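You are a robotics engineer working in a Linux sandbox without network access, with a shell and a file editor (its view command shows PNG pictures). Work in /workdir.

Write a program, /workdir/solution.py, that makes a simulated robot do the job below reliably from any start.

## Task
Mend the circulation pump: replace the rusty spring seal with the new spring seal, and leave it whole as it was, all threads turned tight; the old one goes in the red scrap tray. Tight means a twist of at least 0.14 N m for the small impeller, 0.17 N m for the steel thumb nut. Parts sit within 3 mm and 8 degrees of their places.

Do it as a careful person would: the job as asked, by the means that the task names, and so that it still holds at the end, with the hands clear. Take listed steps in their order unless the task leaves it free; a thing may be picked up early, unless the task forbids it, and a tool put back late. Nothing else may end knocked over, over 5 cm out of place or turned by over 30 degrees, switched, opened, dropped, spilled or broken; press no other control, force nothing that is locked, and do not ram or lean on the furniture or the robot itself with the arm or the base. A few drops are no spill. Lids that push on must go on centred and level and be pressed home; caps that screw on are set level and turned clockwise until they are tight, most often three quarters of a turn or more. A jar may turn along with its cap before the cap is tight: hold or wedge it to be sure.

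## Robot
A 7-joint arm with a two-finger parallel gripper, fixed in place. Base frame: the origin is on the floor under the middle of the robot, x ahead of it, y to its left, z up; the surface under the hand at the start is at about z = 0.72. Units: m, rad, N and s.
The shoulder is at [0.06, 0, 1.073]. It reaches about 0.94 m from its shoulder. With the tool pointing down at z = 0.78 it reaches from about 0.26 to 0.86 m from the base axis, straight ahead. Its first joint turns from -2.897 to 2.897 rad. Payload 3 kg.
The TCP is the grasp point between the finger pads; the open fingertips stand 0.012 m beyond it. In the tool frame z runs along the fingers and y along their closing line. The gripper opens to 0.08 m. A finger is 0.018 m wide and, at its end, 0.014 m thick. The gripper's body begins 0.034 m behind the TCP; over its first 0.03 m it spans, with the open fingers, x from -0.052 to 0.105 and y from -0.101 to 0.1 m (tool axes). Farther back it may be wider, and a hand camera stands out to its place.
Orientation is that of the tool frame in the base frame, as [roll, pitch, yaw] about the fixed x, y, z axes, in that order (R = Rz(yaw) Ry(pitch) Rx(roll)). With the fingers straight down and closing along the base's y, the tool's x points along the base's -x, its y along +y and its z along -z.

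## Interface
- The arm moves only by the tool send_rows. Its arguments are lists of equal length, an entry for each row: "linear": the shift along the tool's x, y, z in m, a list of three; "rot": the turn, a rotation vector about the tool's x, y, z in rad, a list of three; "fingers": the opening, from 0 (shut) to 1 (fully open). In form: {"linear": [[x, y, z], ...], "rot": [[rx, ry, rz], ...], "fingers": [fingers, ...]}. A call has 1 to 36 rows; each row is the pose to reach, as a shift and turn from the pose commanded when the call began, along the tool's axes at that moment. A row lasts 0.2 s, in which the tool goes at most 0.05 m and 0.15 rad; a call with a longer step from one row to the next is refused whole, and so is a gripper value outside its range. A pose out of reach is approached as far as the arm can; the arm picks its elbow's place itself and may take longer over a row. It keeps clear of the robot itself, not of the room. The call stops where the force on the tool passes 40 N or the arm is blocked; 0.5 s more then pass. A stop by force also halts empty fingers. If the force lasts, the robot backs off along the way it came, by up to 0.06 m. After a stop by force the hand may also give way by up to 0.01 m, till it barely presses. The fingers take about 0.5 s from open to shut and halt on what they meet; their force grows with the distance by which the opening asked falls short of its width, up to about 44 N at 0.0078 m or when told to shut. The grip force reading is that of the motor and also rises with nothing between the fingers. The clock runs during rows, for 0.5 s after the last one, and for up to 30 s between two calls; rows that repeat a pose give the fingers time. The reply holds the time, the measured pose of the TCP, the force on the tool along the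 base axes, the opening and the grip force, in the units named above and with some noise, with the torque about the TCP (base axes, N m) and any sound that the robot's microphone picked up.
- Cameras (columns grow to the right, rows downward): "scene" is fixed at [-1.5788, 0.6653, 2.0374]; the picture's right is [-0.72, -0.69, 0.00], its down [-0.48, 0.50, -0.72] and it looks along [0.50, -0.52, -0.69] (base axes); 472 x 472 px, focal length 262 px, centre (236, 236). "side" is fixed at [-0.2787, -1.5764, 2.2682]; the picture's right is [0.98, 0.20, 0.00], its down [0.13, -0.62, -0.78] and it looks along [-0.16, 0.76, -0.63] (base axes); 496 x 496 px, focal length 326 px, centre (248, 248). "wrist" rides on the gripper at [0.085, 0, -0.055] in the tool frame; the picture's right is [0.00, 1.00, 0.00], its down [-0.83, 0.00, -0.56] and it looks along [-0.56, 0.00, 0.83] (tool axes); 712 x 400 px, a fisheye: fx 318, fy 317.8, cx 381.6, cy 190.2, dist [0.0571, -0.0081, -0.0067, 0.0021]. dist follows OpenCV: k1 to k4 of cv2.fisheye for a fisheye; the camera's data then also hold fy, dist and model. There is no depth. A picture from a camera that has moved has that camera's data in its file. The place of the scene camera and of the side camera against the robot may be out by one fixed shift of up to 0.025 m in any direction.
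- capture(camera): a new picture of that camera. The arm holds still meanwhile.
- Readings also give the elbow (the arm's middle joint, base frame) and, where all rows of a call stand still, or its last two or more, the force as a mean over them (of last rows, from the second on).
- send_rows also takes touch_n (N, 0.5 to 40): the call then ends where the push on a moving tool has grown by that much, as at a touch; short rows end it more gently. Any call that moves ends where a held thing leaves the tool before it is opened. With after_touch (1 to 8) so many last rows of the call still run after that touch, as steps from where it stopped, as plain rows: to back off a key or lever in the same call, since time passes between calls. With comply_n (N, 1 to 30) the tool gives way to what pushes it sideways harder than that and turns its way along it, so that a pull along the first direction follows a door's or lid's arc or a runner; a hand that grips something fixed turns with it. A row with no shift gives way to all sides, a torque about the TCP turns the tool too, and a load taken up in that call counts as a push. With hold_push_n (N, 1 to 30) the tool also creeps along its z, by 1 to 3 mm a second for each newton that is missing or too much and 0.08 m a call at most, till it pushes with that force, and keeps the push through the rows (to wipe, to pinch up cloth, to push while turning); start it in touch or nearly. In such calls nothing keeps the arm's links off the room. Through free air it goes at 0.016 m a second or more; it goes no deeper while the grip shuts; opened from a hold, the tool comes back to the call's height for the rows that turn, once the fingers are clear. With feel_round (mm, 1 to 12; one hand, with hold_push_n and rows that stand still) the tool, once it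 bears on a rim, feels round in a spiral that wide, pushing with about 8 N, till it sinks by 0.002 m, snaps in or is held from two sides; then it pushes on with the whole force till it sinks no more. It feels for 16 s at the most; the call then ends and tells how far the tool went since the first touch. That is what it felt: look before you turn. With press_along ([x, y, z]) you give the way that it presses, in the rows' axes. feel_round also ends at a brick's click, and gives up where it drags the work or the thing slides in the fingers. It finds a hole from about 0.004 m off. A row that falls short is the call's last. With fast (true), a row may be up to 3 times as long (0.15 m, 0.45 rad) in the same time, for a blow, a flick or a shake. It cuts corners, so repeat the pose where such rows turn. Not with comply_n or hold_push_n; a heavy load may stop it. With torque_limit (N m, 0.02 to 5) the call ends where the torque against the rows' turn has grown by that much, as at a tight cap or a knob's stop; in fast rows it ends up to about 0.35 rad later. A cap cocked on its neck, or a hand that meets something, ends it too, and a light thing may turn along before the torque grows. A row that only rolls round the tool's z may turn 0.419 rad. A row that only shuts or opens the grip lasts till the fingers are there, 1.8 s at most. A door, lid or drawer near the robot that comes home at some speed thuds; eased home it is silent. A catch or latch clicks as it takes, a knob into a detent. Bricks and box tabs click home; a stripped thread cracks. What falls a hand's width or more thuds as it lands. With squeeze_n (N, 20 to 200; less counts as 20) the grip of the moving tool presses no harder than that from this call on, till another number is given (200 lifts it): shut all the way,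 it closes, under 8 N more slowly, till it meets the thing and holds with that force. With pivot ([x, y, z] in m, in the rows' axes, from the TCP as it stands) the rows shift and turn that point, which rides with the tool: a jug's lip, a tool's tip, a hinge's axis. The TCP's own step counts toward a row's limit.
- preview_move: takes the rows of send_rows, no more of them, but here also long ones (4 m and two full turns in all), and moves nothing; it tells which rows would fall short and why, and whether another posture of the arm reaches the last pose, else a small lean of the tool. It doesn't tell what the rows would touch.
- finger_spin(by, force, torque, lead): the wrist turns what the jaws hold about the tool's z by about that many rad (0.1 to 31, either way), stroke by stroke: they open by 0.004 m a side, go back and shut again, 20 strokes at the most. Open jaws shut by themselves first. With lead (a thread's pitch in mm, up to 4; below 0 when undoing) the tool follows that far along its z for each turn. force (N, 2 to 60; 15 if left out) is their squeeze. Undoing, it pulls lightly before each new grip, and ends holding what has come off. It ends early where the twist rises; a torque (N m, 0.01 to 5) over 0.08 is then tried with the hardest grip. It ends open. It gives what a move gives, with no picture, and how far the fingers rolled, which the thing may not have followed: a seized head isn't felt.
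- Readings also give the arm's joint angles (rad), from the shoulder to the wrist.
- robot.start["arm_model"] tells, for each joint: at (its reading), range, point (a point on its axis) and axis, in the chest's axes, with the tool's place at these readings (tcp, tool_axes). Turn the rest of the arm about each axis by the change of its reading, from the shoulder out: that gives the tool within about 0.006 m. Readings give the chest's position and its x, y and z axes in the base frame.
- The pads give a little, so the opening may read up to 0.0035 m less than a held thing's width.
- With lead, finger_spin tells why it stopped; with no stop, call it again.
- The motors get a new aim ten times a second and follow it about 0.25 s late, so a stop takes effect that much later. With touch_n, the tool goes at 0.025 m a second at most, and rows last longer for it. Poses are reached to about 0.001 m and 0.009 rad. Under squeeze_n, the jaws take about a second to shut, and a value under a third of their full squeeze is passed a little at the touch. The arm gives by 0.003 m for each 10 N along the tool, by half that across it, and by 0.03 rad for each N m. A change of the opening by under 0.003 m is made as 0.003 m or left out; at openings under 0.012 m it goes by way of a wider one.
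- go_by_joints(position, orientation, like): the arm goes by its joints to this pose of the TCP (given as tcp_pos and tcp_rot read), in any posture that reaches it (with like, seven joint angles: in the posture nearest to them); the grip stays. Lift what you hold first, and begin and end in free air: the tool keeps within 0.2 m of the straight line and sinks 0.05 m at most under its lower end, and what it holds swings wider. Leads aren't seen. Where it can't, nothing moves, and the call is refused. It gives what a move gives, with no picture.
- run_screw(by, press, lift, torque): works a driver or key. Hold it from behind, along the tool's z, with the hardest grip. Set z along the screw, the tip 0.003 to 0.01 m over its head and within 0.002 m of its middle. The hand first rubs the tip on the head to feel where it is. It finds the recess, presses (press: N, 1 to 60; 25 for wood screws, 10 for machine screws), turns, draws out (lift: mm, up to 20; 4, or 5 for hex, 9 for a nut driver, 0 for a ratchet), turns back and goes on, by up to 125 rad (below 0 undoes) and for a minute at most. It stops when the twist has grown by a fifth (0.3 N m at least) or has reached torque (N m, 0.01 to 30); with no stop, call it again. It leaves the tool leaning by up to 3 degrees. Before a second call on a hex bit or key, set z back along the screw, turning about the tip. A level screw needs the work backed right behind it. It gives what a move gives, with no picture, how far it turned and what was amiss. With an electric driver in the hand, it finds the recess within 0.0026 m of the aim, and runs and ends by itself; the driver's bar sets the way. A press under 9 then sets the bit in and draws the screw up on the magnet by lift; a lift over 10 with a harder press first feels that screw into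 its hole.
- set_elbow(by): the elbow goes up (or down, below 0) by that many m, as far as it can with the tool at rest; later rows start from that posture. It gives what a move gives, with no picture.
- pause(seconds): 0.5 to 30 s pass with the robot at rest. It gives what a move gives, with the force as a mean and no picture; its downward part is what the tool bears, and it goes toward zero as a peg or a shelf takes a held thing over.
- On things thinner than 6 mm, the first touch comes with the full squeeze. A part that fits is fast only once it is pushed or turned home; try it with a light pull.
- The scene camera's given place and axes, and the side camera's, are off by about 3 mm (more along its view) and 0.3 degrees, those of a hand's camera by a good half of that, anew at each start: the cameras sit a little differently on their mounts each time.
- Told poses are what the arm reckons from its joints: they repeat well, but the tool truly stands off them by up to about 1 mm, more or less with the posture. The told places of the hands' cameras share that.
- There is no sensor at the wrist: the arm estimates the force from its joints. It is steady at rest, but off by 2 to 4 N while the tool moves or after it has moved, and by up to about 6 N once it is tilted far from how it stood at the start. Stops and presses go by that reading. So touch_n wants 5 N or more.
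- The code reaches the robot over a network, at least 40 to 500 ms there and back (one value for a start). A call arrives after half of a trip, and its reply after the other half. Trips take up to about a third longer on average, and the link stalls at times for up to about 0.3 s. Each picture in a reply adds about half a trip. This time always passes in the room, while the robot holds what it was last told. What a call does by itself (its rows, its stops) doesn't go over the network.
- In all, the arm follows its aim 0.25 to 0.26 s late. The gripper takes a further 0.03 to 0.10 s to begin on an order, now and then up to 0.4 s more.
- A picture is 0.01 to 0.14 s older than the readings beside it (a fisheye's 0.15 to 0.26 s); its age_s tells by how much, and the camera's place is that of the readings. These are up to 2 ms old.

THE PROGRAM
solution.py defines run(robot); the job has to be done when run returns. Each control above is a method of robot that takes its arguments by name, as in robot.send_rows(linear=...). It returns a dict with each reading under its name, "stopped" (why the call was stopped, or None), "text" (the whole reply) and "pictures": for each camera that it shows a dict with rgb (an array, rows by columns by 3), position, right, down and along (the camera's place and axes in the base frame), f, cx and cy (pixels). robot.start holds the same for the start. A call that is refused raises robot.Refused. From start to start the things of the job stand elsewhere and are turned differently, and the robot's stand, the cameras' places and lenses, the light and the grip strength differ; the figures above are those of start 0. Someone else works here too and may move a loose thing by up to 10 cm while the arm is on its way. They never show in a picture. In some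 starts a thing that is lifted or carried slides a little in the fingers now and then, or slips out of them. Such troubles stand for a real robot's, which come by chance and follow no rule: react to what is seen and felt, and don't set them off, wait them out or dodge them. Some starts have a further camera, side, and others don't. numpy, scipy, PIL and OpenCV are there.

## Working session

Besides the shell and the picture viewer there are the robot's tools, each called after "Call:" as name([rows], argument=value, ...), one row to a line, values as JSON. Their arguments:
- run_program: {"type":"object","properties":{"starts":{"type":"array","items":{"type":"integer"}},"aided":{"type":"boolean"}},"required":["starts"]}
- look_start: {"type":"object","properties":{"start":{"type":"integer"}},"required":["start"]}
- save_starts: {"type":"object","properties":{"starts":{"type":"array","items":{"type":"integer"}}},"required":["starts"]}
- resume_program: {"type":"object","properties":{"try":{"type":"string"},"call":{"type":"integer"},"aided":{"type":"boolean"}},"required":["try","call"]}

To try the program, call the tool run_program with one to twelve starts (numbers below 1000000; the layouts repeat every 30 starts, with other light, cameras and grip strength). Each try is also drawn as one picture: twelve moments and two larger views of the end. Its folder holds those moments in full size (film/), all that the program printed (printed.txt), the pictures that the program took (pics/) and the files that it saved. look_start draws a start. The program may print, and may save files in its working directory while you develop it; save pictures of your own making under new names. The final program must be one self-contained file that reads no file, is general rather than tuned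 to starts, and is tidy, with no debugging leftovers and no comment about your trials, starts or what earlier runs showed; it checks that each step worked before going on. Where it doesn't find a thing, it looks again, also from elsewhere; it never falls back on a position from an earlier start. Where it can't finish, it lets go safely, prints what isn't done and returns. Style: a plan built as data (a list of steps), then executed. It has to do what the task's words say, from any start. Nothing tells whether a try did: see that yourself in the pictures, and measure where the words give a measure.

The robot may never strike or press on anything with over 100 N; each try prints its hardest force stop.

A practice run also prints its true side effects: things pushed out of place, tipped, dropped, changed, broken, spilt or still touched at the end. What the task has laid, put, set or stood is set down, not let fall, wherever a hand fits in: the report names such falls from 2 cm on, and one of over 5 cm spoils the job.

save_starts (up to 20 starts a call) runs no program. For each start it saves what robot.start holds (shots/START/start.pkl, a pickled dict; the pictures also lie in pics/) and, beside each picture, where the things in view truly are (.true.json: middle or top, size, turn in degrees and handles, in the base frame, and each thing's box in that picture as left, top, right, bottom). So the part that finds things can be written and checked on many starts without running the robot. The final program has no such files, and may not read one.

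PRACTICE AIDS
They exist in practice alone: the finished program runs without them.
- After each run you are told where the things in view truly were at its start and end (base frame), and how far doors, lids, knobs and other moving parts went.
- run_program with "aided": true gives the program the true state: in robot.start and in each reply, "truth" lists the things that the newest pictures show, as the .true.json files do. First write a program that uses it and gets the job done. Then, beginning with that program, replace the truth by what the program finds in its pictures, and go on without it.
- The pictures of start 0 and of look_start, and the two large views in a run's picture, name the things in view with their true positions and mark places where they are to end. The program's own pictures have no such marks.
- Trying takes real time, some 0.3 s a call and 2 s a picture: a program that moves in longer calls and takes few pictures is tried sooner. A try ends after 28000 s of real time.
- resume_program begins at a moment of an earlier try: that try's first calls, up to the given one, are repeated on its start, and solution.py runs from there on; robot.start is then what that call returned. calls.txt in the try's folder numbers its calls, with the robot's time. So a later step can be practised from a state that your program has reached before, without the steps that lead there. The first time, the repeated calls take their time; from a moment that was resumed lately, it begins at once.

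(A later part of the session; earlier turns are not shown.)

```bash
cd /workdir && sed -n 1,140p runs/018_start0/log.txt | cut -c1-170
```

```text
   0    0.0 ==== 0 survey
   0    0.0 > survey 
   0    0.0   > find_pump 
   1    0.0     picture
   2    2.5     . 6r d[-103.5,-150.4,2.3] rz-0.45 f80  -> [515.0,167.4,1070.3] w80.1 g0 F[-2, 0, 0] Tz-0.14 J7 0.70
   3    2.5     picture
   4    4.8   . 5r d[60.9,176.5,-12.4] rz-0.30 f80  -> [388.0,302.3,1099.6] w80.1 g0 F[2, 1, 0] Tz-0.26 J7 0.77
   5    4.8   picture
   6    8.6   . 14r d[-126.7,-160.1,138.6] rz-1.56 f80  -> [556.9,242.8,929.8] w80.1 g0 F[-1, 0, -1] Tz-0.06 J7 -1.12
   7    8.6   picture
   8   12.4   . 14r d[0.1,0.1,-0.1] rz1.57 f80  -> [557.0,242.4,930.2] w80.1 g0 F[0, 0, 1] Tz-0.06 J7 0.40
   9   12.4   picture
  10   16.2   . 14r d[0.0,-0.0,0.1] rz1.57 f80  -> [556.9,242.8,930.2] w80.1 g0 F[0, 1, 0] Tz-0.02 J7 1.93
  11   16.2   picture
  12   18.1   . 3r d[48.8,-34.0,34.0] rz-0.00 f0  -> [498.3,253.5,896.4] w0.0 g25 F[0, 1, 1] Tz-0.07 J7 2.02
  13   20.0   . 6r d[0.0,-0.0,24.1] rz-0.00 f0 {'touch_n': 6.0} -> [498.5,254.3,872.4] w0.0 g26 F[-1, 1, 0] Tz0.09 J7 1.98
  14   22.1   . 14r d[-0.0,-0.0,18.0] rz0.00 f0 {'touch_n': 6.0} -> [498.1,253.8,866.4] w0.0 g25 F[-2, 1, 1] Tz0.06 J7 1.96 STOP stopped in row 7: the force on the tool c
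  15   23.2   . 2r d[0.0,0.0,-40.0] rz0.00 f35  -> [498.5,254.1,906.5] w35.0 g0 F[-1, 2, -1] Tz-0.11 J7 2.02
  15   23.2 < survey pump [555.7,243.7,720.4] 44.9 mount [-1.6,-1.2,-2.1,-0.6,-6.8,-0.3] span [-209.0,559.0] tray [-22.0,389.5,0.0] seal [-4.5,290.1,0.0] housing spot [-5
  15   23.2 ==== 1 take off left nut
  15   23.2 > take_off left nut
  15   23.2   > unscrew left nut
  16   26.3     . 5r d[-0.1,0.0,12.0] rz0.43 f35  -> [498.9,253.7,894.5] w35.0 g0 F[-2, 1, 0] Tz0.07 J7 2.42
  17   27.4     . 2r d[0.1,-0.1,15.5] rz0.00 f35  -> [498.9,253.7,879.2] w35.0 g0 F[-1, 2, 0] Tz0.14 J7 2.39
  18   28.5     . 2r d[0.1,-0.1,0.1] rz0.00 f35  -> [498.9,253.7,879.2] w35.0 g0 F[-1, 2, 0] Tz0.14 J7 2.39
  19   30.4     . 6r d[0.0,0.0,22.1] rz0.00 f35 {'touch_n': 6.0} -> [499.0,253.7,856.9] w35.0 g0 F[-2, 0, 0] Tz0.05 J7 2.35
  20   37.0     . 27r d[0.0,0.0,-0.8] rz0.10 f35  -> [498.6,254.0,858.0] w34.7 g0 F[-1, 2, -1] Tz0.07 J7 2.45
  21   43.5     . 27r d[0.0,0.0,-0.8] rz0.00 f35  -> [497.6,254.0,858.2] w34.7 g0 F[-1, 1, -1] Tz-0.02 J7 2.47
  22   50.1     . 28r d[0.0,0.0,-0.8] rz-0.02 f35  -> [498.3,254.4,859.0] w35.0 g0 F[-1, 2, 1] Tz-0.09 J7 2.45
  23   56.6     . 27r d[0.0,0.0,-0.8] rz-0.00 f35  -> [498.8,254.2,860.0] w34.7 g0 F[-2, 2, -1] Tz-0.09 J7 2.46
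  24   63.1     . 27r d[0.0,0.0,-0.8] rz-0.01 f35  -> [498.5,254.1,861.0] w34.7 g0 F[-1, 0, -2] Tz-0.08 J7 2.45
  25   69.6     . 27r d[0.0,0.0,-0.8] rz-0.00 f35  -> [498.5,254.1,861.7] w34.7 g0 F[-1, 2, 0] Tz0.03 J7 2.45
  26   75.9     . 27r d[0.0,0.0,-0.8] rz-0.00 f35  -> [498.0,254.2,862.1] w35.0 g0 F[-1, 1, -1] Tz-0.16 J7 2.45
  27   79.6     . 14r d[0.0,0.0,-0.7] rz-4.90 f17  -> [498.8,254.2,862.9] w23.8 g43 F[-2, 0, 0] Tz-0.22 J7 -2.20
  28   80.5     . 1r d[0.0,0.0,0.0] rz0.00 f17  -> [498.9,254.2,862.9] w23.8 g43 F[-2, 0, 0] Tz-0.22 J7 -2.20
  29   82.6     . 7r d[0.0,-0.0,-7.0] rz-0.00 f17 {'touch_n': 7} -> [498.5,253.9,869.8] w23.8 g43 F[-1, 0, -1] Tz-0.05 J7 -2.21
  30   83.9   . 3r d[0.0,-0.0,-5.7] rz-0.00 f17 {'touch_n': 30} -> [498.3,254.1,875.7] w23.8 g43 F[-1, 1, 0] Tz-0.17 J7 -2.21
  30   83.9 ==== 2 park left nut
  30   83.9 > park left nut
  30   83.9   > set_down left nut
  30   83.9     > choose_hand left nut
  30   83.9     < choose_hand uv [-64.0,-140.0,0.0] yaw 72 tilt 0
  31   85.2     . 2r d[0.0,-0.0,-21.7] rz-0.00 f17  -> [498.3,254.2,897.5] w23.8 g43 F[1, -1, -2] Tz-0.13 J7 -2.24
  32   88.8     . 14r d[29.9,188.2,-0.1] rz1.57 f17  -> [609.0,99.1,896.7] w23.8 g43 F[0, 2, 0] Tz0.04 J7 -1.08
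  33   90.3     . 4r d[-0.0,-0.2,101.7] rz0.00 f17  -> [609.4,98.7,795.4] w23.8 g43 F[-1, 0, -1] Tz-0.14 J7 -1.08
  34   90.3     picture
  34   90.3     > review 
  34   90.3     > choose_hand left nut
  34   90.3     < choose_hand uv [-64.0,-140.0,0.0] yaw 72 tilt 0
  35   91.9     . 2r d[-0.1,-0.1,-0.1] rz-0.00 f17  -> [609.4,98.6,795.6] w23.8 g43 F[-1, 0, -2] Tz-0.16 J7 -1.08
  36   94.8     . 11r d[0.1,-0.0,47.0] rz-0.00 f17 {'touch_n': 6.0} -> [609.4,98.4,748.9] w23.8 g43 F[1, 1, 1] Tz0.09 J7 -1.10
  37   98.0     . 14r d[0.0,0.0,18.0] rz0.00 f17 {'touch_n': 6.0} -> [609.3,98.3,736.2] w23.8 g43 F[-2, 0, 0] Tz-0.01 J7 -1.10 STOP stopped in row 12: the force on the to
  38   99.1     . 1r d[0.0,0.0,0.0] rz0.00 f35  -> [609.3,98.3,736.2] w34.7 g0 F[-1, 0, -1] Tz0.00 J7 -1.10
  39  100.4     . 3r d[-0.0,-0.0,-59.4] rz0.00 f35  -> [609.6,98.9,795.3] w34.7 g0 F[-1, 1, 0] Tz-0.29 J7 -1.09
  40  100.4     picture
  40  100.4     > review 
  40  100.4     < review left nut [-64.9,-140.6,0.0] est-true [0.1,-0.7,0.4] tilt 0 yaw -51.0
  40  100.4 ==== 3 take off right nut
  40  100.4 > take_off right nut
  40  100.4   > unscrew right nut
  41  102.1     . 3r d[0.1,0.0,-84.9] rz0.00 f35  -> [608.7,99.2,880.1] w34.7 g0 F[1, 2, 0] Tz-0.14 J7 -1.08
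  42  105.6     . 14r d[-50.7,-0.1,-0.1] rz1.74 f35  -> [586.7,144.6,880.7] w34.7 g0 F[0, 0, -1] Tz-0.02 J7 0.67
  43  109.1     . 14r d[8.0,46.4,-0.0] rz1.62 f35  -> [566.2,186.3,880.6] w34.7 g0 F[0, 0, -1] Tz0.00 J7 2.31
  44  110.2     . 2r d[0.1,-0.1,1.6] rz0.00 f35  -> [566.0,186.5,878.6] w34.7 g0 F[0, 1, 0] Tz-0.02 J7 2.30
  45  111.3     . 2r d[0.1,-0.1,-0.1] rz0.00 f35  -> [565.5,186.8,878.8] w34.7 g0 F[-1, 1, -2] Tz-0.01 J7 2.30
  46  113.2     . 6r d[-0.0,-0.0,22.0] rz-0.00 f35 {'touch_n': 6.0} -> [565.1,186.7,856.8] w34.7 g0 F[-1, 1, -1] Tz0.14 J7 2.25
  47  119.8     . 27r d[0.0,0.0,-0.8] rz0.19 f35  -> [565.4,187.0,857.2] w34.7 g0 F[-1, 1, -1] Tz0.12 J7 2.44
  48  126.5     . 27r d[0.0,0.0,-0.8] rz0.01 f35  -> [565.4,186.7,858.4] w35.0 g0 F[0, 1, 0] Tz-0.07 J7 2.46
  49  132.9     . 27r d[0.0,0.0,-0.8] rz-0.01 f35  -> [565.1,186.2,858.5] w34.7 g0 F[0, 2, 1] Tz0.04 J7 2.44
  50  139.6     . 27r d[0.0,0.0,-0.8] rz0.01 f35  -> [565.3,186.6,860.2] w34.7 g0 F[0, 0, 1] Tz-0.08 J7 2.46
  51  146.1     . 27r d[0.0,0.0,-0.8] rz-0.01 f35  -> [565.3,186.3,860.6] w34.7 g0 F[1, 0, -1] Tz0.10 J7 2.46
  52  152.6     . 27r d[0.0,0.0,-0.8] rz-0.01 f35  -> [565.4,186.1,861.0] w35.0 g0 F[0, 1, -1] Tz0.00 J7 2.46
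  53  158.9     . 27r d[0.0,0.0,-0.8] rz-0.01 f35  -> [564.8,186.6,861.7] w34.7 g0 F[-2, 1, 0] Tz-0.18 J7 2.45
  54  162.6     . 14r d[0.0,0.0,-0.7] rz-4.90 f17  -> [565.8,186.6,862.9] w23.4 g39 F[-1, 0, -1] Tz-0.11 J7 -2.12
  55  163.4     . 1r d[0.0,0.0,0.0] rz0.00 f17  -> [566.0,186.5,862.9] w23.4 g39 F[-1, 0, -1] Tz-0.11 J7 -2.12
  56  165.5     . 7r d[0.0,-0.0,-7.0] rz0.00 f17 {'touch_n': 7} -> [565.8,186.6,870.1] w23.4 g39 F[-1, 2, -1] Tz-0.34 J7 -2.13
  57  166.8   . 3r d[0.0,-0.0,-5.7] rz-0.00 f17 {'touch_n': 30} -> [565.8,186.7,875.8] w23.4 g39 F[-1, 0, -2] Tz-0.28 J7 -2.13
  57  166.8 ==== 4 park right nut
  57  166.8 > park right nut
  57  166.8   > set_down right nut
  57  166.8     > choose_hand right nut
  57  166.8     < choose_hand uv [-4.0,-140.0,0.0] yaw 105 tilt 0
  58  168.2     . 2r d[0.0,-0.0,-5.7] rz-0.00 f17  -> [565.6,186.5,881.6] w23.4 g38 F[-2, 0, -1] Tz-0.23 J7 -2.14
  59  170.5     . 8r d[72.0,65.5,-0.0] rz0.79 f17  -> [651.7,141.3,880.8] w23.4 g39 F[-1, 1, -1] Tz-0.02 J7 -1.52
  60  171.9     . 4r d[-0.1,-0.2,85.8] rz0.00 f17  -> [651.7,141.8,795.6] w23.4 g39 F[-1, 0, 1] Tz-0.04 J7 -1.49
  61  171.9     picture
  61  171.9     > review 
  61  171.9     < review left nut [-64.9,-140.3,0.0] est-true [-0.2,-0.4,0.4] tilt 0 yaw -51.0
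  61  171.9     > choose_hand right nut
  61  171.9     < choose_hand uv [-4.0,-140.0,0.0] yaw 105 tilt 0
  62  173.6     . 2r d[0.1,-0.0,-0.0] rz-0.00 f17  -> [651.6,141.8,795.7] w23.4 g39 F[-1, 0, 1] Tz-0.04 J7 -1.49
  63  176.5     . 11r d[0.1,0.0,47.0] rz-0.00 f17 {'touch_n': 6.0} -> [651.9,142.0,747.8] w23.4 g38 F[-2, 0, -2] Tz0.02 J7 -1.49
  64  179.4     . 14r d[0.0,0.0,18.0] rz0.00 f17 {'touch_n': 6.0} -> [652.1,141.9,735.8] w23.4 g38 F[-2, 2, 0] Tz-0.02 J7 -1.49 STOP stopped in row 11: the force on the t
  65  180.5     . 1r d[0.0,0.0,0.0] rz0.00 f35  -> [652.0,141.8,735.8] w34.7 g0 F[-2, 1, 0] Tz-0.02 J7 -1.49
  66  181.8     . 3r d[-0.0,-0.0,-59.8] rz0.00 f35  -> [652.0,141.9,796.0] w34.7 g0 F[-1, 1, 0] Tz-0.17 J7 -1.50
  67  181.8     picture
  67  181.8     > review 
  67  181.8     < review left nut [-64.5,-140.7,0.0] est-true [0.4,-0.4,0.4] tilt 0 yaw -51.0; right nut [-3.3,-139.9,0.0] est-true [1.2,-0.6,0.4] tilt 0 yaw -12.0
  67  181.8 ==== 5 take off rear nut
  67  181.8 > take_off rear nut
  67  181.8   > unscrew rear nut
  68  183.8     . 4r d[0.0,0.0,-98.7] rz0.00 f35  -> [651.6,142.3,893.9] w34.7 g0 F[-1, 1, 1] Tz-0.29 J7 -1.52
  69  187.7     . 16r d[-63.7,-51.0,-0.1] rz1.97 f35  -> [621.8,218.1,894.6] w34.7 g0 F[-1, 2, -1] Tz-0.12 J7 0.47
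  70  191.4     . 15r d[-19.5,68.7,-0.1] rz1.72 f35  -> [596.3,285.0,894.2] w34.7 g0 F[0, -1, 0] Tz-0.16 J7 2.21
  71  192.5     . 2r d[-0.1,0.1,15.4] rz-0.00 f35  -> [596.5,284.6,879.4] w34.7 g0 F[-2, 2, 1] Tz0.07 J7 2.20
  72  193.6     . 2r d[-0.0,0.1,0.2] rz-0.00 f35  -> [596.5,284.6,879.4] w34.7 g0 F[-2, 2, 1] Tz0.08 J7 2.20
  73  195.5     . 6r d[0.0,-0.0,22.1] rz-0.00 f35 {'touch_n': 6.0} -> [596.8,284.4,856.5] w34.7 g0 F[-2, 0, -1] Tz0.16 J7 2.18
  74  201.8     . 27r d[0.0,0.0,-0.8] rz0.27 f35  -> [596.7,284.5,857.8] w34.7 g0 F[0, -1, 0] Tz-0.20 J7 2.44
  75  208.1     . 27r d[0.0,0.0,-0.8] rz0.01 f35  -> [596.3,285.4,858.6] w34.7 g0 F[-1, 2, 0] Tz-0.11 J7 2.46
  76  214.5     . 27r d[0.0,0.0,-0.8] rz-0.01 f35  -> [596.8,284.4,859.3] w35.0 g0 F[-2, 2, 0] Tz-0.04 J7 2.45
  77  221.2     . 27r d[0.0,0.0,-0.8] rz0.00 f35  -> [596.0,285.0,859.5] w34.7 g0 F[-2, 0, 0] Tz0.16 J7 2.45
  78  227.7     . 27r d[0.0,0.0,-0.8] rz0.00 f35  -> [597.1,284.5,861.1] w34.7 g0 F[-1, 1, -2] Tz-0.02 J7 2.45
  79  234.2     . 27r d[0.0,0.0,-0.8] rz0.00 f35  -> [596.8,284.5,861.6] w34.7 g0 F[-1, 0, -1] Tz-0.11 J7 2.46
  80  240.6     . 27r d[0.0,0.0,-0.8] rz-0.01 f35  -> [596.4,284.5,861.8] w34.7 g0 F[-1, 1, 1] Tz0.07 J7 2.45
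  81  244.3     . 14r d[0.0,0.0,-0.7] rz-4.90 f17  -> [597.0,284.7,863.0] w23.8 g44 F[-2, -1, -1] Tz-0.02 J7 -2.03
  82  245.2     . 1r d[0.0,0.0,0.0] rz0.00 f17  -> [597.0,284.7,863.0] w23.8 g44 F[-2, 0, -1] Tz-0.02 J7 -2.03
  83  247.3     . 7r d[0.0,-0.0,-7.0] rz-0.00 f17 {'touch_n': 7} -> [596.7,284.9,869.9] w23.8 g43 F[-1, 1, -2] Tz-0.22 J7 -2.04
  84  248.6   . 3r d[0.0,-0.0,-5.7] rz-0.00 f17 {'touch_n': 30} -> [596.9,284.8,876.1] w23.8 g43 F[-2, 2, -2] Tz-0.19 J7 -2.05
  84  248.6 ==== 6 park rear nut
  84  248.6 > park rear nut
  84  248.6   > set_down rear nut
  84  248.6     > choose_hand rear nut
  84  248.6     < choose_hand uv [56.0,-164.0,0.0] yaw 68 tilt 0
  85  250.1     . 2r d[0.0,-0.0,-7.7] rz-0.00 f17  -> [597.0,284.7,883.6] w23.8 g43 F[-1, 0, 0] Tz-0.09 J7 -2.05
  86  253.6     . 14r d[59.1,153.1,-0.3] rz1.57 f17  -> [711.7,166.6,883.3] w23.8 g43 F[-1, 1, -2] Tz-0.08 J7 -0.85
  87  255.1     . 4r d[-0.1,0.0,87.8] rz-0.00 f17  -> [711.5,167.2,795.5] w23.8 g43 F[-2, 0, -1] Tz-0.10 J7 -0.83
  88  255.1     picture
  88  255.1     > review 
  88  255.1     < review left nut [-65.5,-140.3,0.0] est-true [-0.6,-0.9,0.4] tilt 0 yaw -51.0; right nut [-3.8,-139.9,0.0] est-true [0.8,-1.0,0.4] tilt 0 yaw -12.0
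  88  255.1     > choose_hand rear nut
  88  255.1     < choose_hand uv [56.0,-164.0,0.0] yaw 68 tilt 0
  89  256.7     . 2r d[0.0,0.1,-0.1] rz0.00 f17  -> [711.5,167.2,795.6] w23.8 g43 F[-2, 0, -1] Tz-0.09 J7 -0.83
  90  259.6     . 11r d[0.0,-0.0,47.0] rz0.00 f17 {'touch_n': 6.0} -> [711.2,167.1,748.6] w23.8 g43 F[-2, 1, -2] Tz0.19 J7 -0.84
  91  262.8     . 14r d[0.0,0.0,18.0] rz-0.00 f17 {'touch_n': 6.0} -> [711.5,167.2,736.0] w23.8 g43 F[-1, 0, 1] Tz0.16 J7 -0.84 STOP stopped in row 12: the force on the t
  92  263.8     . 1r d[0.0,0.0,0.0] rz0.00 f35  -> [711.5,167.2,736.1] w35.0 g0 F[-1, 0, 1] Tz0.15 J7 -0.84
  93  265.1     . 3r d[-0.0,-0.0,-59.7] rz-0.00 f35  -> [711.2,167.6,795.5] w35.0 g0 F[0, 0, 0] Tz-0.03 J7 -0.84
  94  265.1     picture
  94  265.1     > review 
  94  265.1     < review left nut [-65.5,-140.4,0.0] est-true [-0.5,-0.9,0.4] tilt 0 yaw -51.0; right nut [-3.9,-139.9,0.0] est-true [0.8,-1.1,0.4] tilt 0 yaw -12.0; rear
  94  265.1 ==== 7 take off housing
```

```bash
cd /workdir && for s in 18 20 22; do echo == $s; grep -B7 -A6 "left the tool" runs/016_start$s/log.txt | cut -c1-330; done; head -5 runs/016_start18/calls.txt
```

```text
== 18
move | time_s: 29.8 ; tcp_pos: [0.3597, 0.4734, 0.7361] ; tcp_rot: [3.14, 0.0, -2.353] ; wrist_force: [0.9, -1.8, 1.6] ; ft_torque: [0.21, 0.17, 0.01] ; width: 0.0401 ; grip_force: 0.1 ; joint angles: [0.894, 0.661, 0.096, 2.117, -0.159, 0.37, 0.33] ; joints allow a turn about the tool's z of: [2.443, -4.538]
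move | time_s: 31.5 ; tcp_pos: [0.3597, 0.4733, 0.7362] ; tcp_rot: [3.14, 0.0, -2.353] ; wrist_force: [1.1, -2.0, 1.6] ; mean force: [1.05, -1.92, 1.63] ; ft_torque: [0.23, 0.19, 0.0] ; width: 0.0221 ; grip_force: 40.8 ; joint angles: [0.894, 0.661, 0.096, 2.117, -0.159, 0.37, 0.33] ; joints allow a turn about the tool's z of: [
## 7 grip [1. 0. 8.] tilt 0 yaw -115.0 w 0.0221 g 40.8 [0.359, 0.473, 0.728]
move | time_s: 33.6 ; tcp_pos: [0.3596, 0.4727, 0.9205] ; tcp_rot: [3.14, -0.001, -2.353] ; wrist_force: [0.6, -1.3, 0.5] ; ft_torque: [0.28, 0.1, -0.05] ; width: 0.0221 ; grip_force: 40.7 ; joint angles: [0.824, 0.244, 0.183, 2.175, -0.065, 0.728, 0.262] ; joints allow a turn about the tool's z of: [1.92, -4.538]
## 8 up [0. 1. 9.] tilt 0 yaw -115.0 w 0.0221 g 40.7 [0.359, 0.473, 0.912]
move | time_s: 35.6 ; tcp_pos: [0.555, 0.3855, 0.9205] ; tcp_rot: [3.14, 0.0, -2.353] ; wrist_force: [0.4, -1.2, 1.2] ; ft_torque: [0.29, 0.01, 0.01] ; width: 0.0221 ; grip_force: 40.8 ; joint angles: [0.581, 0.415, 0.086, 1.908, -0.044, 0.822, -0.099] ; joints allow a turn about the tool's z of: [2.793, -4.014]
## 9 far [ 0. -0.  8.] tilt 0 yaw -115.0 w 0.0221 g 40.8 [0.555, 0.385, 0.912]
move | time_s: 37.7 ; tcp_pos: [0.3594, 0.4729, 0.9204] ; tcp_rot: [-3.137, 0.003, -2.359] ; wrist_force: [0.9, -1.0, 1.3] ; ft_torque: [0.26, 0.09, 0.05] ; width: 0.0173 ; grip_force: 0.1 ; joint angles: [0.805, 0.244, 0.206, 2.178, -0.082, 0.723, 0.283] ; joints allow a turn about the tool's z of: [1.92, -4.538] ; heard: thud 
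## stopped in row 5: the held thing left the tool; the commanded pose is now the measured one
move | time_s: 38.9 ; tcp_pos: [0.3595, 0.473, 0.9203] ; tcp_rot: [-3.138, 0.003, -2.358] ; wrist_force: [0.9, -1.5, 2.0] ; mean force: [0.85, -1.5, 1.87] ; ft_torque: [0.27, 0.12, 0.1] ; width: 0.0403 ; grip_force: 0.0 ; joint angles: [0.803, 0.244, 0.206, 2.178, -0.08, 0.723, 0.279] ; joints allow a turn about the tool's z of:
move | time_s: 39.8 ; tcp_pos: [0.3595, 0.473, 0.9202] ; tcp_rot: [-3.138, 0.003, -2.358] ; wrist_force: [0.8, -1.5, 1.9] ; ft_torque: [0.28, 0.1, 0.09] ; width: 0.0403 ; grip_force: 0.1 ; joint angles: [0.803, 0.244, 0.206, 2.178, -0.08, 0.723, 0.279] ; joints allow a turn about the tool's z of: [1.92, -4.538]
## 10 lost [ -4. -14. 192.] tilt 0 yaw -108.0 w 0.0403 g 0.1 [0.373, 0.466, 0.728]
move | time_s: 41.1 ; tcp_pos: [0.3728, 0.4661, 0.9207] ; tcp_rot: [-3.14, 0.003, -2.358] ; wrist_force: [0.0, -1.1, 0.6] ; ft_torque: [0.21, 0.1, 0.03] ; width: 0.0403 ; grip_force: 0.1 ; joint angles: [0.784, 0.248, 0.199, 2.171, -0.077, 0.726, 0.25] ; joints allow a turn about the tool's z of: [1.92, -4.538]
move | time_s: 42.4 ; tcp_pos: [0.3731, 0.4666, 0.7996] ; tcp_rot: [-3.138, 0.001, -2.358] ; wrist_force: [0.2, -0.3, 0.9] ; ft_torque: [0.06, -0.01, -0.14] ; width: 0.0403 ; grip_force: 0.0 ; joint angles: [0.815, 0.51, 0.154, 2.161, -0.168, 0.482, 0.314] ; joints allow a turn about the tool's z of: [2.618, -4.538]
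## 11 hover [ 1. -0. 72.] tilt 0 yaw -108.0 w 0.0403 g 0.0 [0.373, 0.466, 0.728]
== 20
move | time_s: 26.4 ; tcp_pos: [0.3653, 0.4778, 0.7368] ; tcp_rot: [3.14, 0.0, -2.356] ; wrist_force: [0.8, -2.7, 1.0] ; mean force: [0.74, -2.63, 1.11] ; ft_torque: [0.39, 0.14, 0.16] ; width: 0.0221 ; grip_force: 25.0 ; joint angles: [0.721, 0.691, 0.244, 2.08, -0.393, 0.412, 0.487] ; joints allow a turn about the tool's z of:
## 7 grip [-1. -0.  9.] tilt 0 yaw 20.0 w 0.0221 g 25.0 [0.366, 0.478, 0.728]
move | time_s: 28.1 ; tcp_pos: [0.3655, 0.4769, 0.9195] ; tcp_rot: [3.14, -0.002, -2.356] ; wrist_force: [0.6, -2.2, 0.3] ; ft_torque: [0.21, 0.04, -0.13] ; width: 0.0221 ; grip_force: 25.6 ; joint angles: [0.583, 0.284, 0.426, 2.149, -0.169, 0.742, 0.332] ; joints allow a turn about the tool's z of: [1.745, -4.538]
## 8 up [-1.  0.  8.] tilt 0 yaw 20.0 w 0.0221 g 25.6 [0.366, 0.478, 0.911]
move | time_s: 30.2 ; tcp_pos: [0.626, 0.3142, 0.9206] ; tcp_rot: [3.138, 0.0, -2.356] ; wrist_force: [-1.4, -1.8, -0.4] ; ft_torque: [0.17, -0.13, 0.04] ; width: 0.0221 ; grip_force: 25.6 ; joint angles: [0.267, 0.482, 0.264, 1.819, -0.157, 0.862, -0.182] ; joints allow a turn about the tool's z of: [2.443, -3.84]
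## 9 far [-1. -1. 10.] tilt 0 yaw 20.0 w 0.0221 g 25.6 [0.627, 0.314, 0.911]
move | time_s: 32.2 ; tcp_pos: [0.3652, 0.4776, 0.9204] ; tcp_rot: [3.14, 0.0, -2.356] ; wrist_force: [0.8, -4.4, -1.1] ; ft_torque: [0.5, 0.13, 0.06] ; width: 0.0221 ; grip_force: 25.3 ; joint angles: [0.586, 0.283, 0.421, 2.147, -0.168, 0.742, 0.332] ; joints allow a turn about the tool's z of: [1.745, -4.538]
move | time_s: 33.4 ; tcp_pos: [0.3652, 0.4779, 0.8299] ; tcp_rot: [3.14, -0.002, -2.356] ; wrist_force: [-0.6, -2.0, 2.2] ; ft_torque: [0.21, 0.0, 0.09] ; width: 0.0162 ; grip_force: 0.0 ; joint angles: [0.642, 0.473, 0.347, 2.147, -0.291, 0.565, 0.415] ; joints allow a turn about the tool's z of: [2.443, -4.538] ; heard: thud 
## stopped in row 3: the held thing left the tool; the commanded pose is now the measured one
move | time_s: 34.3 ; tcp_pos: [0.3651, 0.4776, 0.8296] ; tcp_rot: [3.14, -0.002, -2.356] ; wrist_force: [0.3, -1.6, 1.6] ; mean force: [0.44, -1.64, 1.67] ; ft_torque: [0.11, 0.03, 0.12] ; width: 0.0402 ; grip_force: 0.1 ; joint angles: [0.641, 0.473, 0.347, 2.149, -0.291, 0.565, 0.415] ; joints allow a turn about the tool's z 
move | time_s: 35.5 ; tcp_pos: [0.3653, 0.4773, 0.9205] ; tcp_rot: [3.14, 0.0, -2.356] ; wrist_force: [-0.6, -2.8, 0.2] ; ft_torque: [0.37, -0.12, -0.08] ; width: 0.0402 ; grip_force: 0.1 ; joint angles: [0.583, 0.283, 0.426, 2.149, -0.168, 0.742, 0.332] ; joints allow a turn about the tool's z of: [1.745, -4.538]
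## 10 lost [ -3.   1. 192.] tilt 0 yaw 18.0 w 0.0402 g 0.1 [0.366, 0.48, 0.728]
move | time_s: 36.4 ; tcp_pos: [0.3655, 0.4799, 0.9205] ; tcp_rot: [3.14, -0.002, -2.356] ; wrist_force: [0.3, -0.6, 1.7] ; ft_torque: [0.01, 0.03, 0.09] ; width: 0.0402 ; grip_force: 0.0 ; joint angles: [0.586, 0.29, 0.424, 2.14, -0.171, 0.747, 0.335] ; joints allow a turn about the tool's z of: [1.745, -4.538]
move | time_s: 37.5 ; tcp_pos: [0.3661, 0.4806, 0.8004] ; tcp_rot: [3.14, -0.002, -2.356] ; wrist_force: [0.9, -1.1, 2.6] ; ft_torque: [0.2, 0.03, 0.13] ; width: 0.0402 ; grip_force: 0.0 ; joint angles: [0.665, 0.546, 0.319, 2.122, -0.33, 0.52, 0.443] ; joints allow a turn about the tool's z of: [2.443, -4.538]
## 11 hover [ 0. -0. 72.] tilt 0 yaw 18.0 w 0.0402 g 0.0 [0.366, 0.48, 0.728]
== 22
## 6 hover [-0. -2. 71.] tilt 0 yaw 98.0 w 0.0403 g 0.1 [0.431, 0.404, 0.728]
move | time_s: 23.5 ; tcp_pos: [0.4308, 0.4048, 0.7696] ; tcp_rot: [3.14, -0.002, -2.355] ; wrist_force: [0.3, 1.8, 0.7] ; ft_torque: [-0.04, 0.12, -0.06] ; width: 0.0403 ; grip_force: 0.1 ; joint angles: [0.339, 0.62, 0.44, 2.161, -0.567, 0.476, 0.433] ; joints allow a turn about the tool's z of: [2.793, -4.363]
move | time_s: 24.5 ; tcp_pos: [0.4304, 0.4037, 0.7361] ; tcp_rot: [3.14, -0.002, -2.355] ; wrist_force: [-0.5, 1.0, -0.7] ; ft_torque: [-0.1, 0.07, 0.05] ; width: 0.0403 ; grip_force: 0.1 ; joint angles: [0.386, 0.698, 0.38, 2.129, -0.614, 0.424, 0.468] ; joints allow a turn about the tool's z of: [2.793, -4.363]
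move | time_s: 25.4 ; tcp_pos: [0.4312, 0.4042, 0.7362] ; tcp_rot: [3.14, -0.002, -2.355] ; wrist_force: [-0.3, 1.0, -0.4] ; mean force: [-0.34, 0.9, -0.5] ; ft_torque: [-0.11, 0.1, 0.03] ; width: 0.0223 ; grip_force: 24.4 ; joint angles: [0.384, 0.698, 0.38, 2.128, -0.614, 0.426, 0.466] ; joints allow a turn about the tool's z 
## 7 grip [ 0. -0.  8.] tilt 0 yaw 98.0 w 0.0223 g 24.4 [0.431, 0.404, 0.728]
move | time_s: 27.1 ; tcp_pos: [0.4304, 0.4038, 0.9192] ; tcp_rot: [3.14, -0.004, -2.355] ; wrist_force: [0.8, 0.9, -0.7] ; ft_torque: [-0.13, 0.15, -0.07] ; width: 0.0223 ; grip_force: 24.4 ; joint angles: [0.166, 0.274, 0.668, 2.211, -0.251, 0.733, 0.218] ; joints allow a turn about the tool's z of: [1.92, -4.363]
## 8 up [0. 0. 8.] tilt 0 yaw 98.0 w 0.0223 g 24.4 [0.43, 0.404, 0.911]
move | time_s: 28.7 ; tcp_pos: [0.5762, 0.2903, 0.92] ; tcp_rot: [3.138, 0.002, -2.36] ; wrist_force: [-0.7, 1.7, 0.2] ; ft_torque: [-0.21, -0.14, -0.14] ; width: 0.0173 ; grip_force: 0.0 ; joint angles: [-0.049, 0.382, 0.581, 2.046, -0.288, 0.791, -0.077] ; joints allow a turn about the tool's z of: [2.269, -4.014] ; heard: thu
## stopped in row 5: the held thing left the tool; the commanded pose is now the measured one
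move | time_s: 29.6 ; tcp_pos: [0.5763, 0.2899, 0.9198] ; tcp_rot: [3.14, 0.003, -2.362] ; wrist_force: [-0.4, 1.1, 0.2] ; mean force: [-0.31, 1.28, 0.05] ; ft_torque: [-0.15, -0.11, -0.16] ; width: 0.0403 ; grip_force: 0.0 ; joint angles: [-0.047, 0.382, 0.581, 2.047, -0.288, 0.789, -0.075] ; joints allow a turn about the tool'
move | time_s: 30.4 ; tcp_pos: [0.5763, 0.2899, 0.9199] ; tcp_rot: [3.14, 0.003, -2.362] ; wrist_force: [-0.4, 1.3, -0.1] ; mean force: [-0.34, 1.28, 0.06] ; ft_torque: [-0.17, -0.12, -0.16] ; width: 0.0403 ; grip_force: 0.1 ; joint angles: [-0.047, 0.382, 0.581, 2.047, -0.288, 0.789, -0.075] ; joints allow a turn about the tool
## 9 lost [  6. 257. 193.] tilt 0 yaw 64.0 w 0.0403 g 0.1 [0.391, 0.469, 0.728]
move | time_s: 32.4 ; tcp_pos: [0.3907, 0.4695, 0.92] ; tcp_rot: [-3.142, 0.003, -2.362] ; wrist_force: [0.0, 0.8, 0.6] ; ft_torque: [-0.04, -0.05, -0.03] ; width: 0.0403 ; grip_force: 0.0 ; joint angles: [0.297, 0.353, 0.677, 2.115, -0.319, 0.77, 0.396] ; joints allow a turn about the tool's z of: [1.745, -4.538]
move | time_s: 33.6 ; tcp_pos: [0.3912, 0.4695, 0.7998] ; tcp_rot: [3.14, 0.002, -2.362] ; wrist_force: [0.3, 1.5, 0.4] ; ft_torque: [-0.26, 0.09, -0.11] ; width: 0.0403 ; grip_force: 0.0 ; joint angles: [0.433, 0.606, 0.501, 2.093, -0.529, 0.567, 0.532] ; joints allow a turn about the tool's z of: [2.618, -4.538]
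## 10 hover [ 1. -0. 72.] tilt 0 yaw 64.0 w 0.0403 g 0.0 [0.391, 0.469, 0.728]
1 2.2 s send_rows
2 4.3 s send_rows
3 5.9 s send_rows
4 7.2 s send_rows
5 7.4 s capture
```

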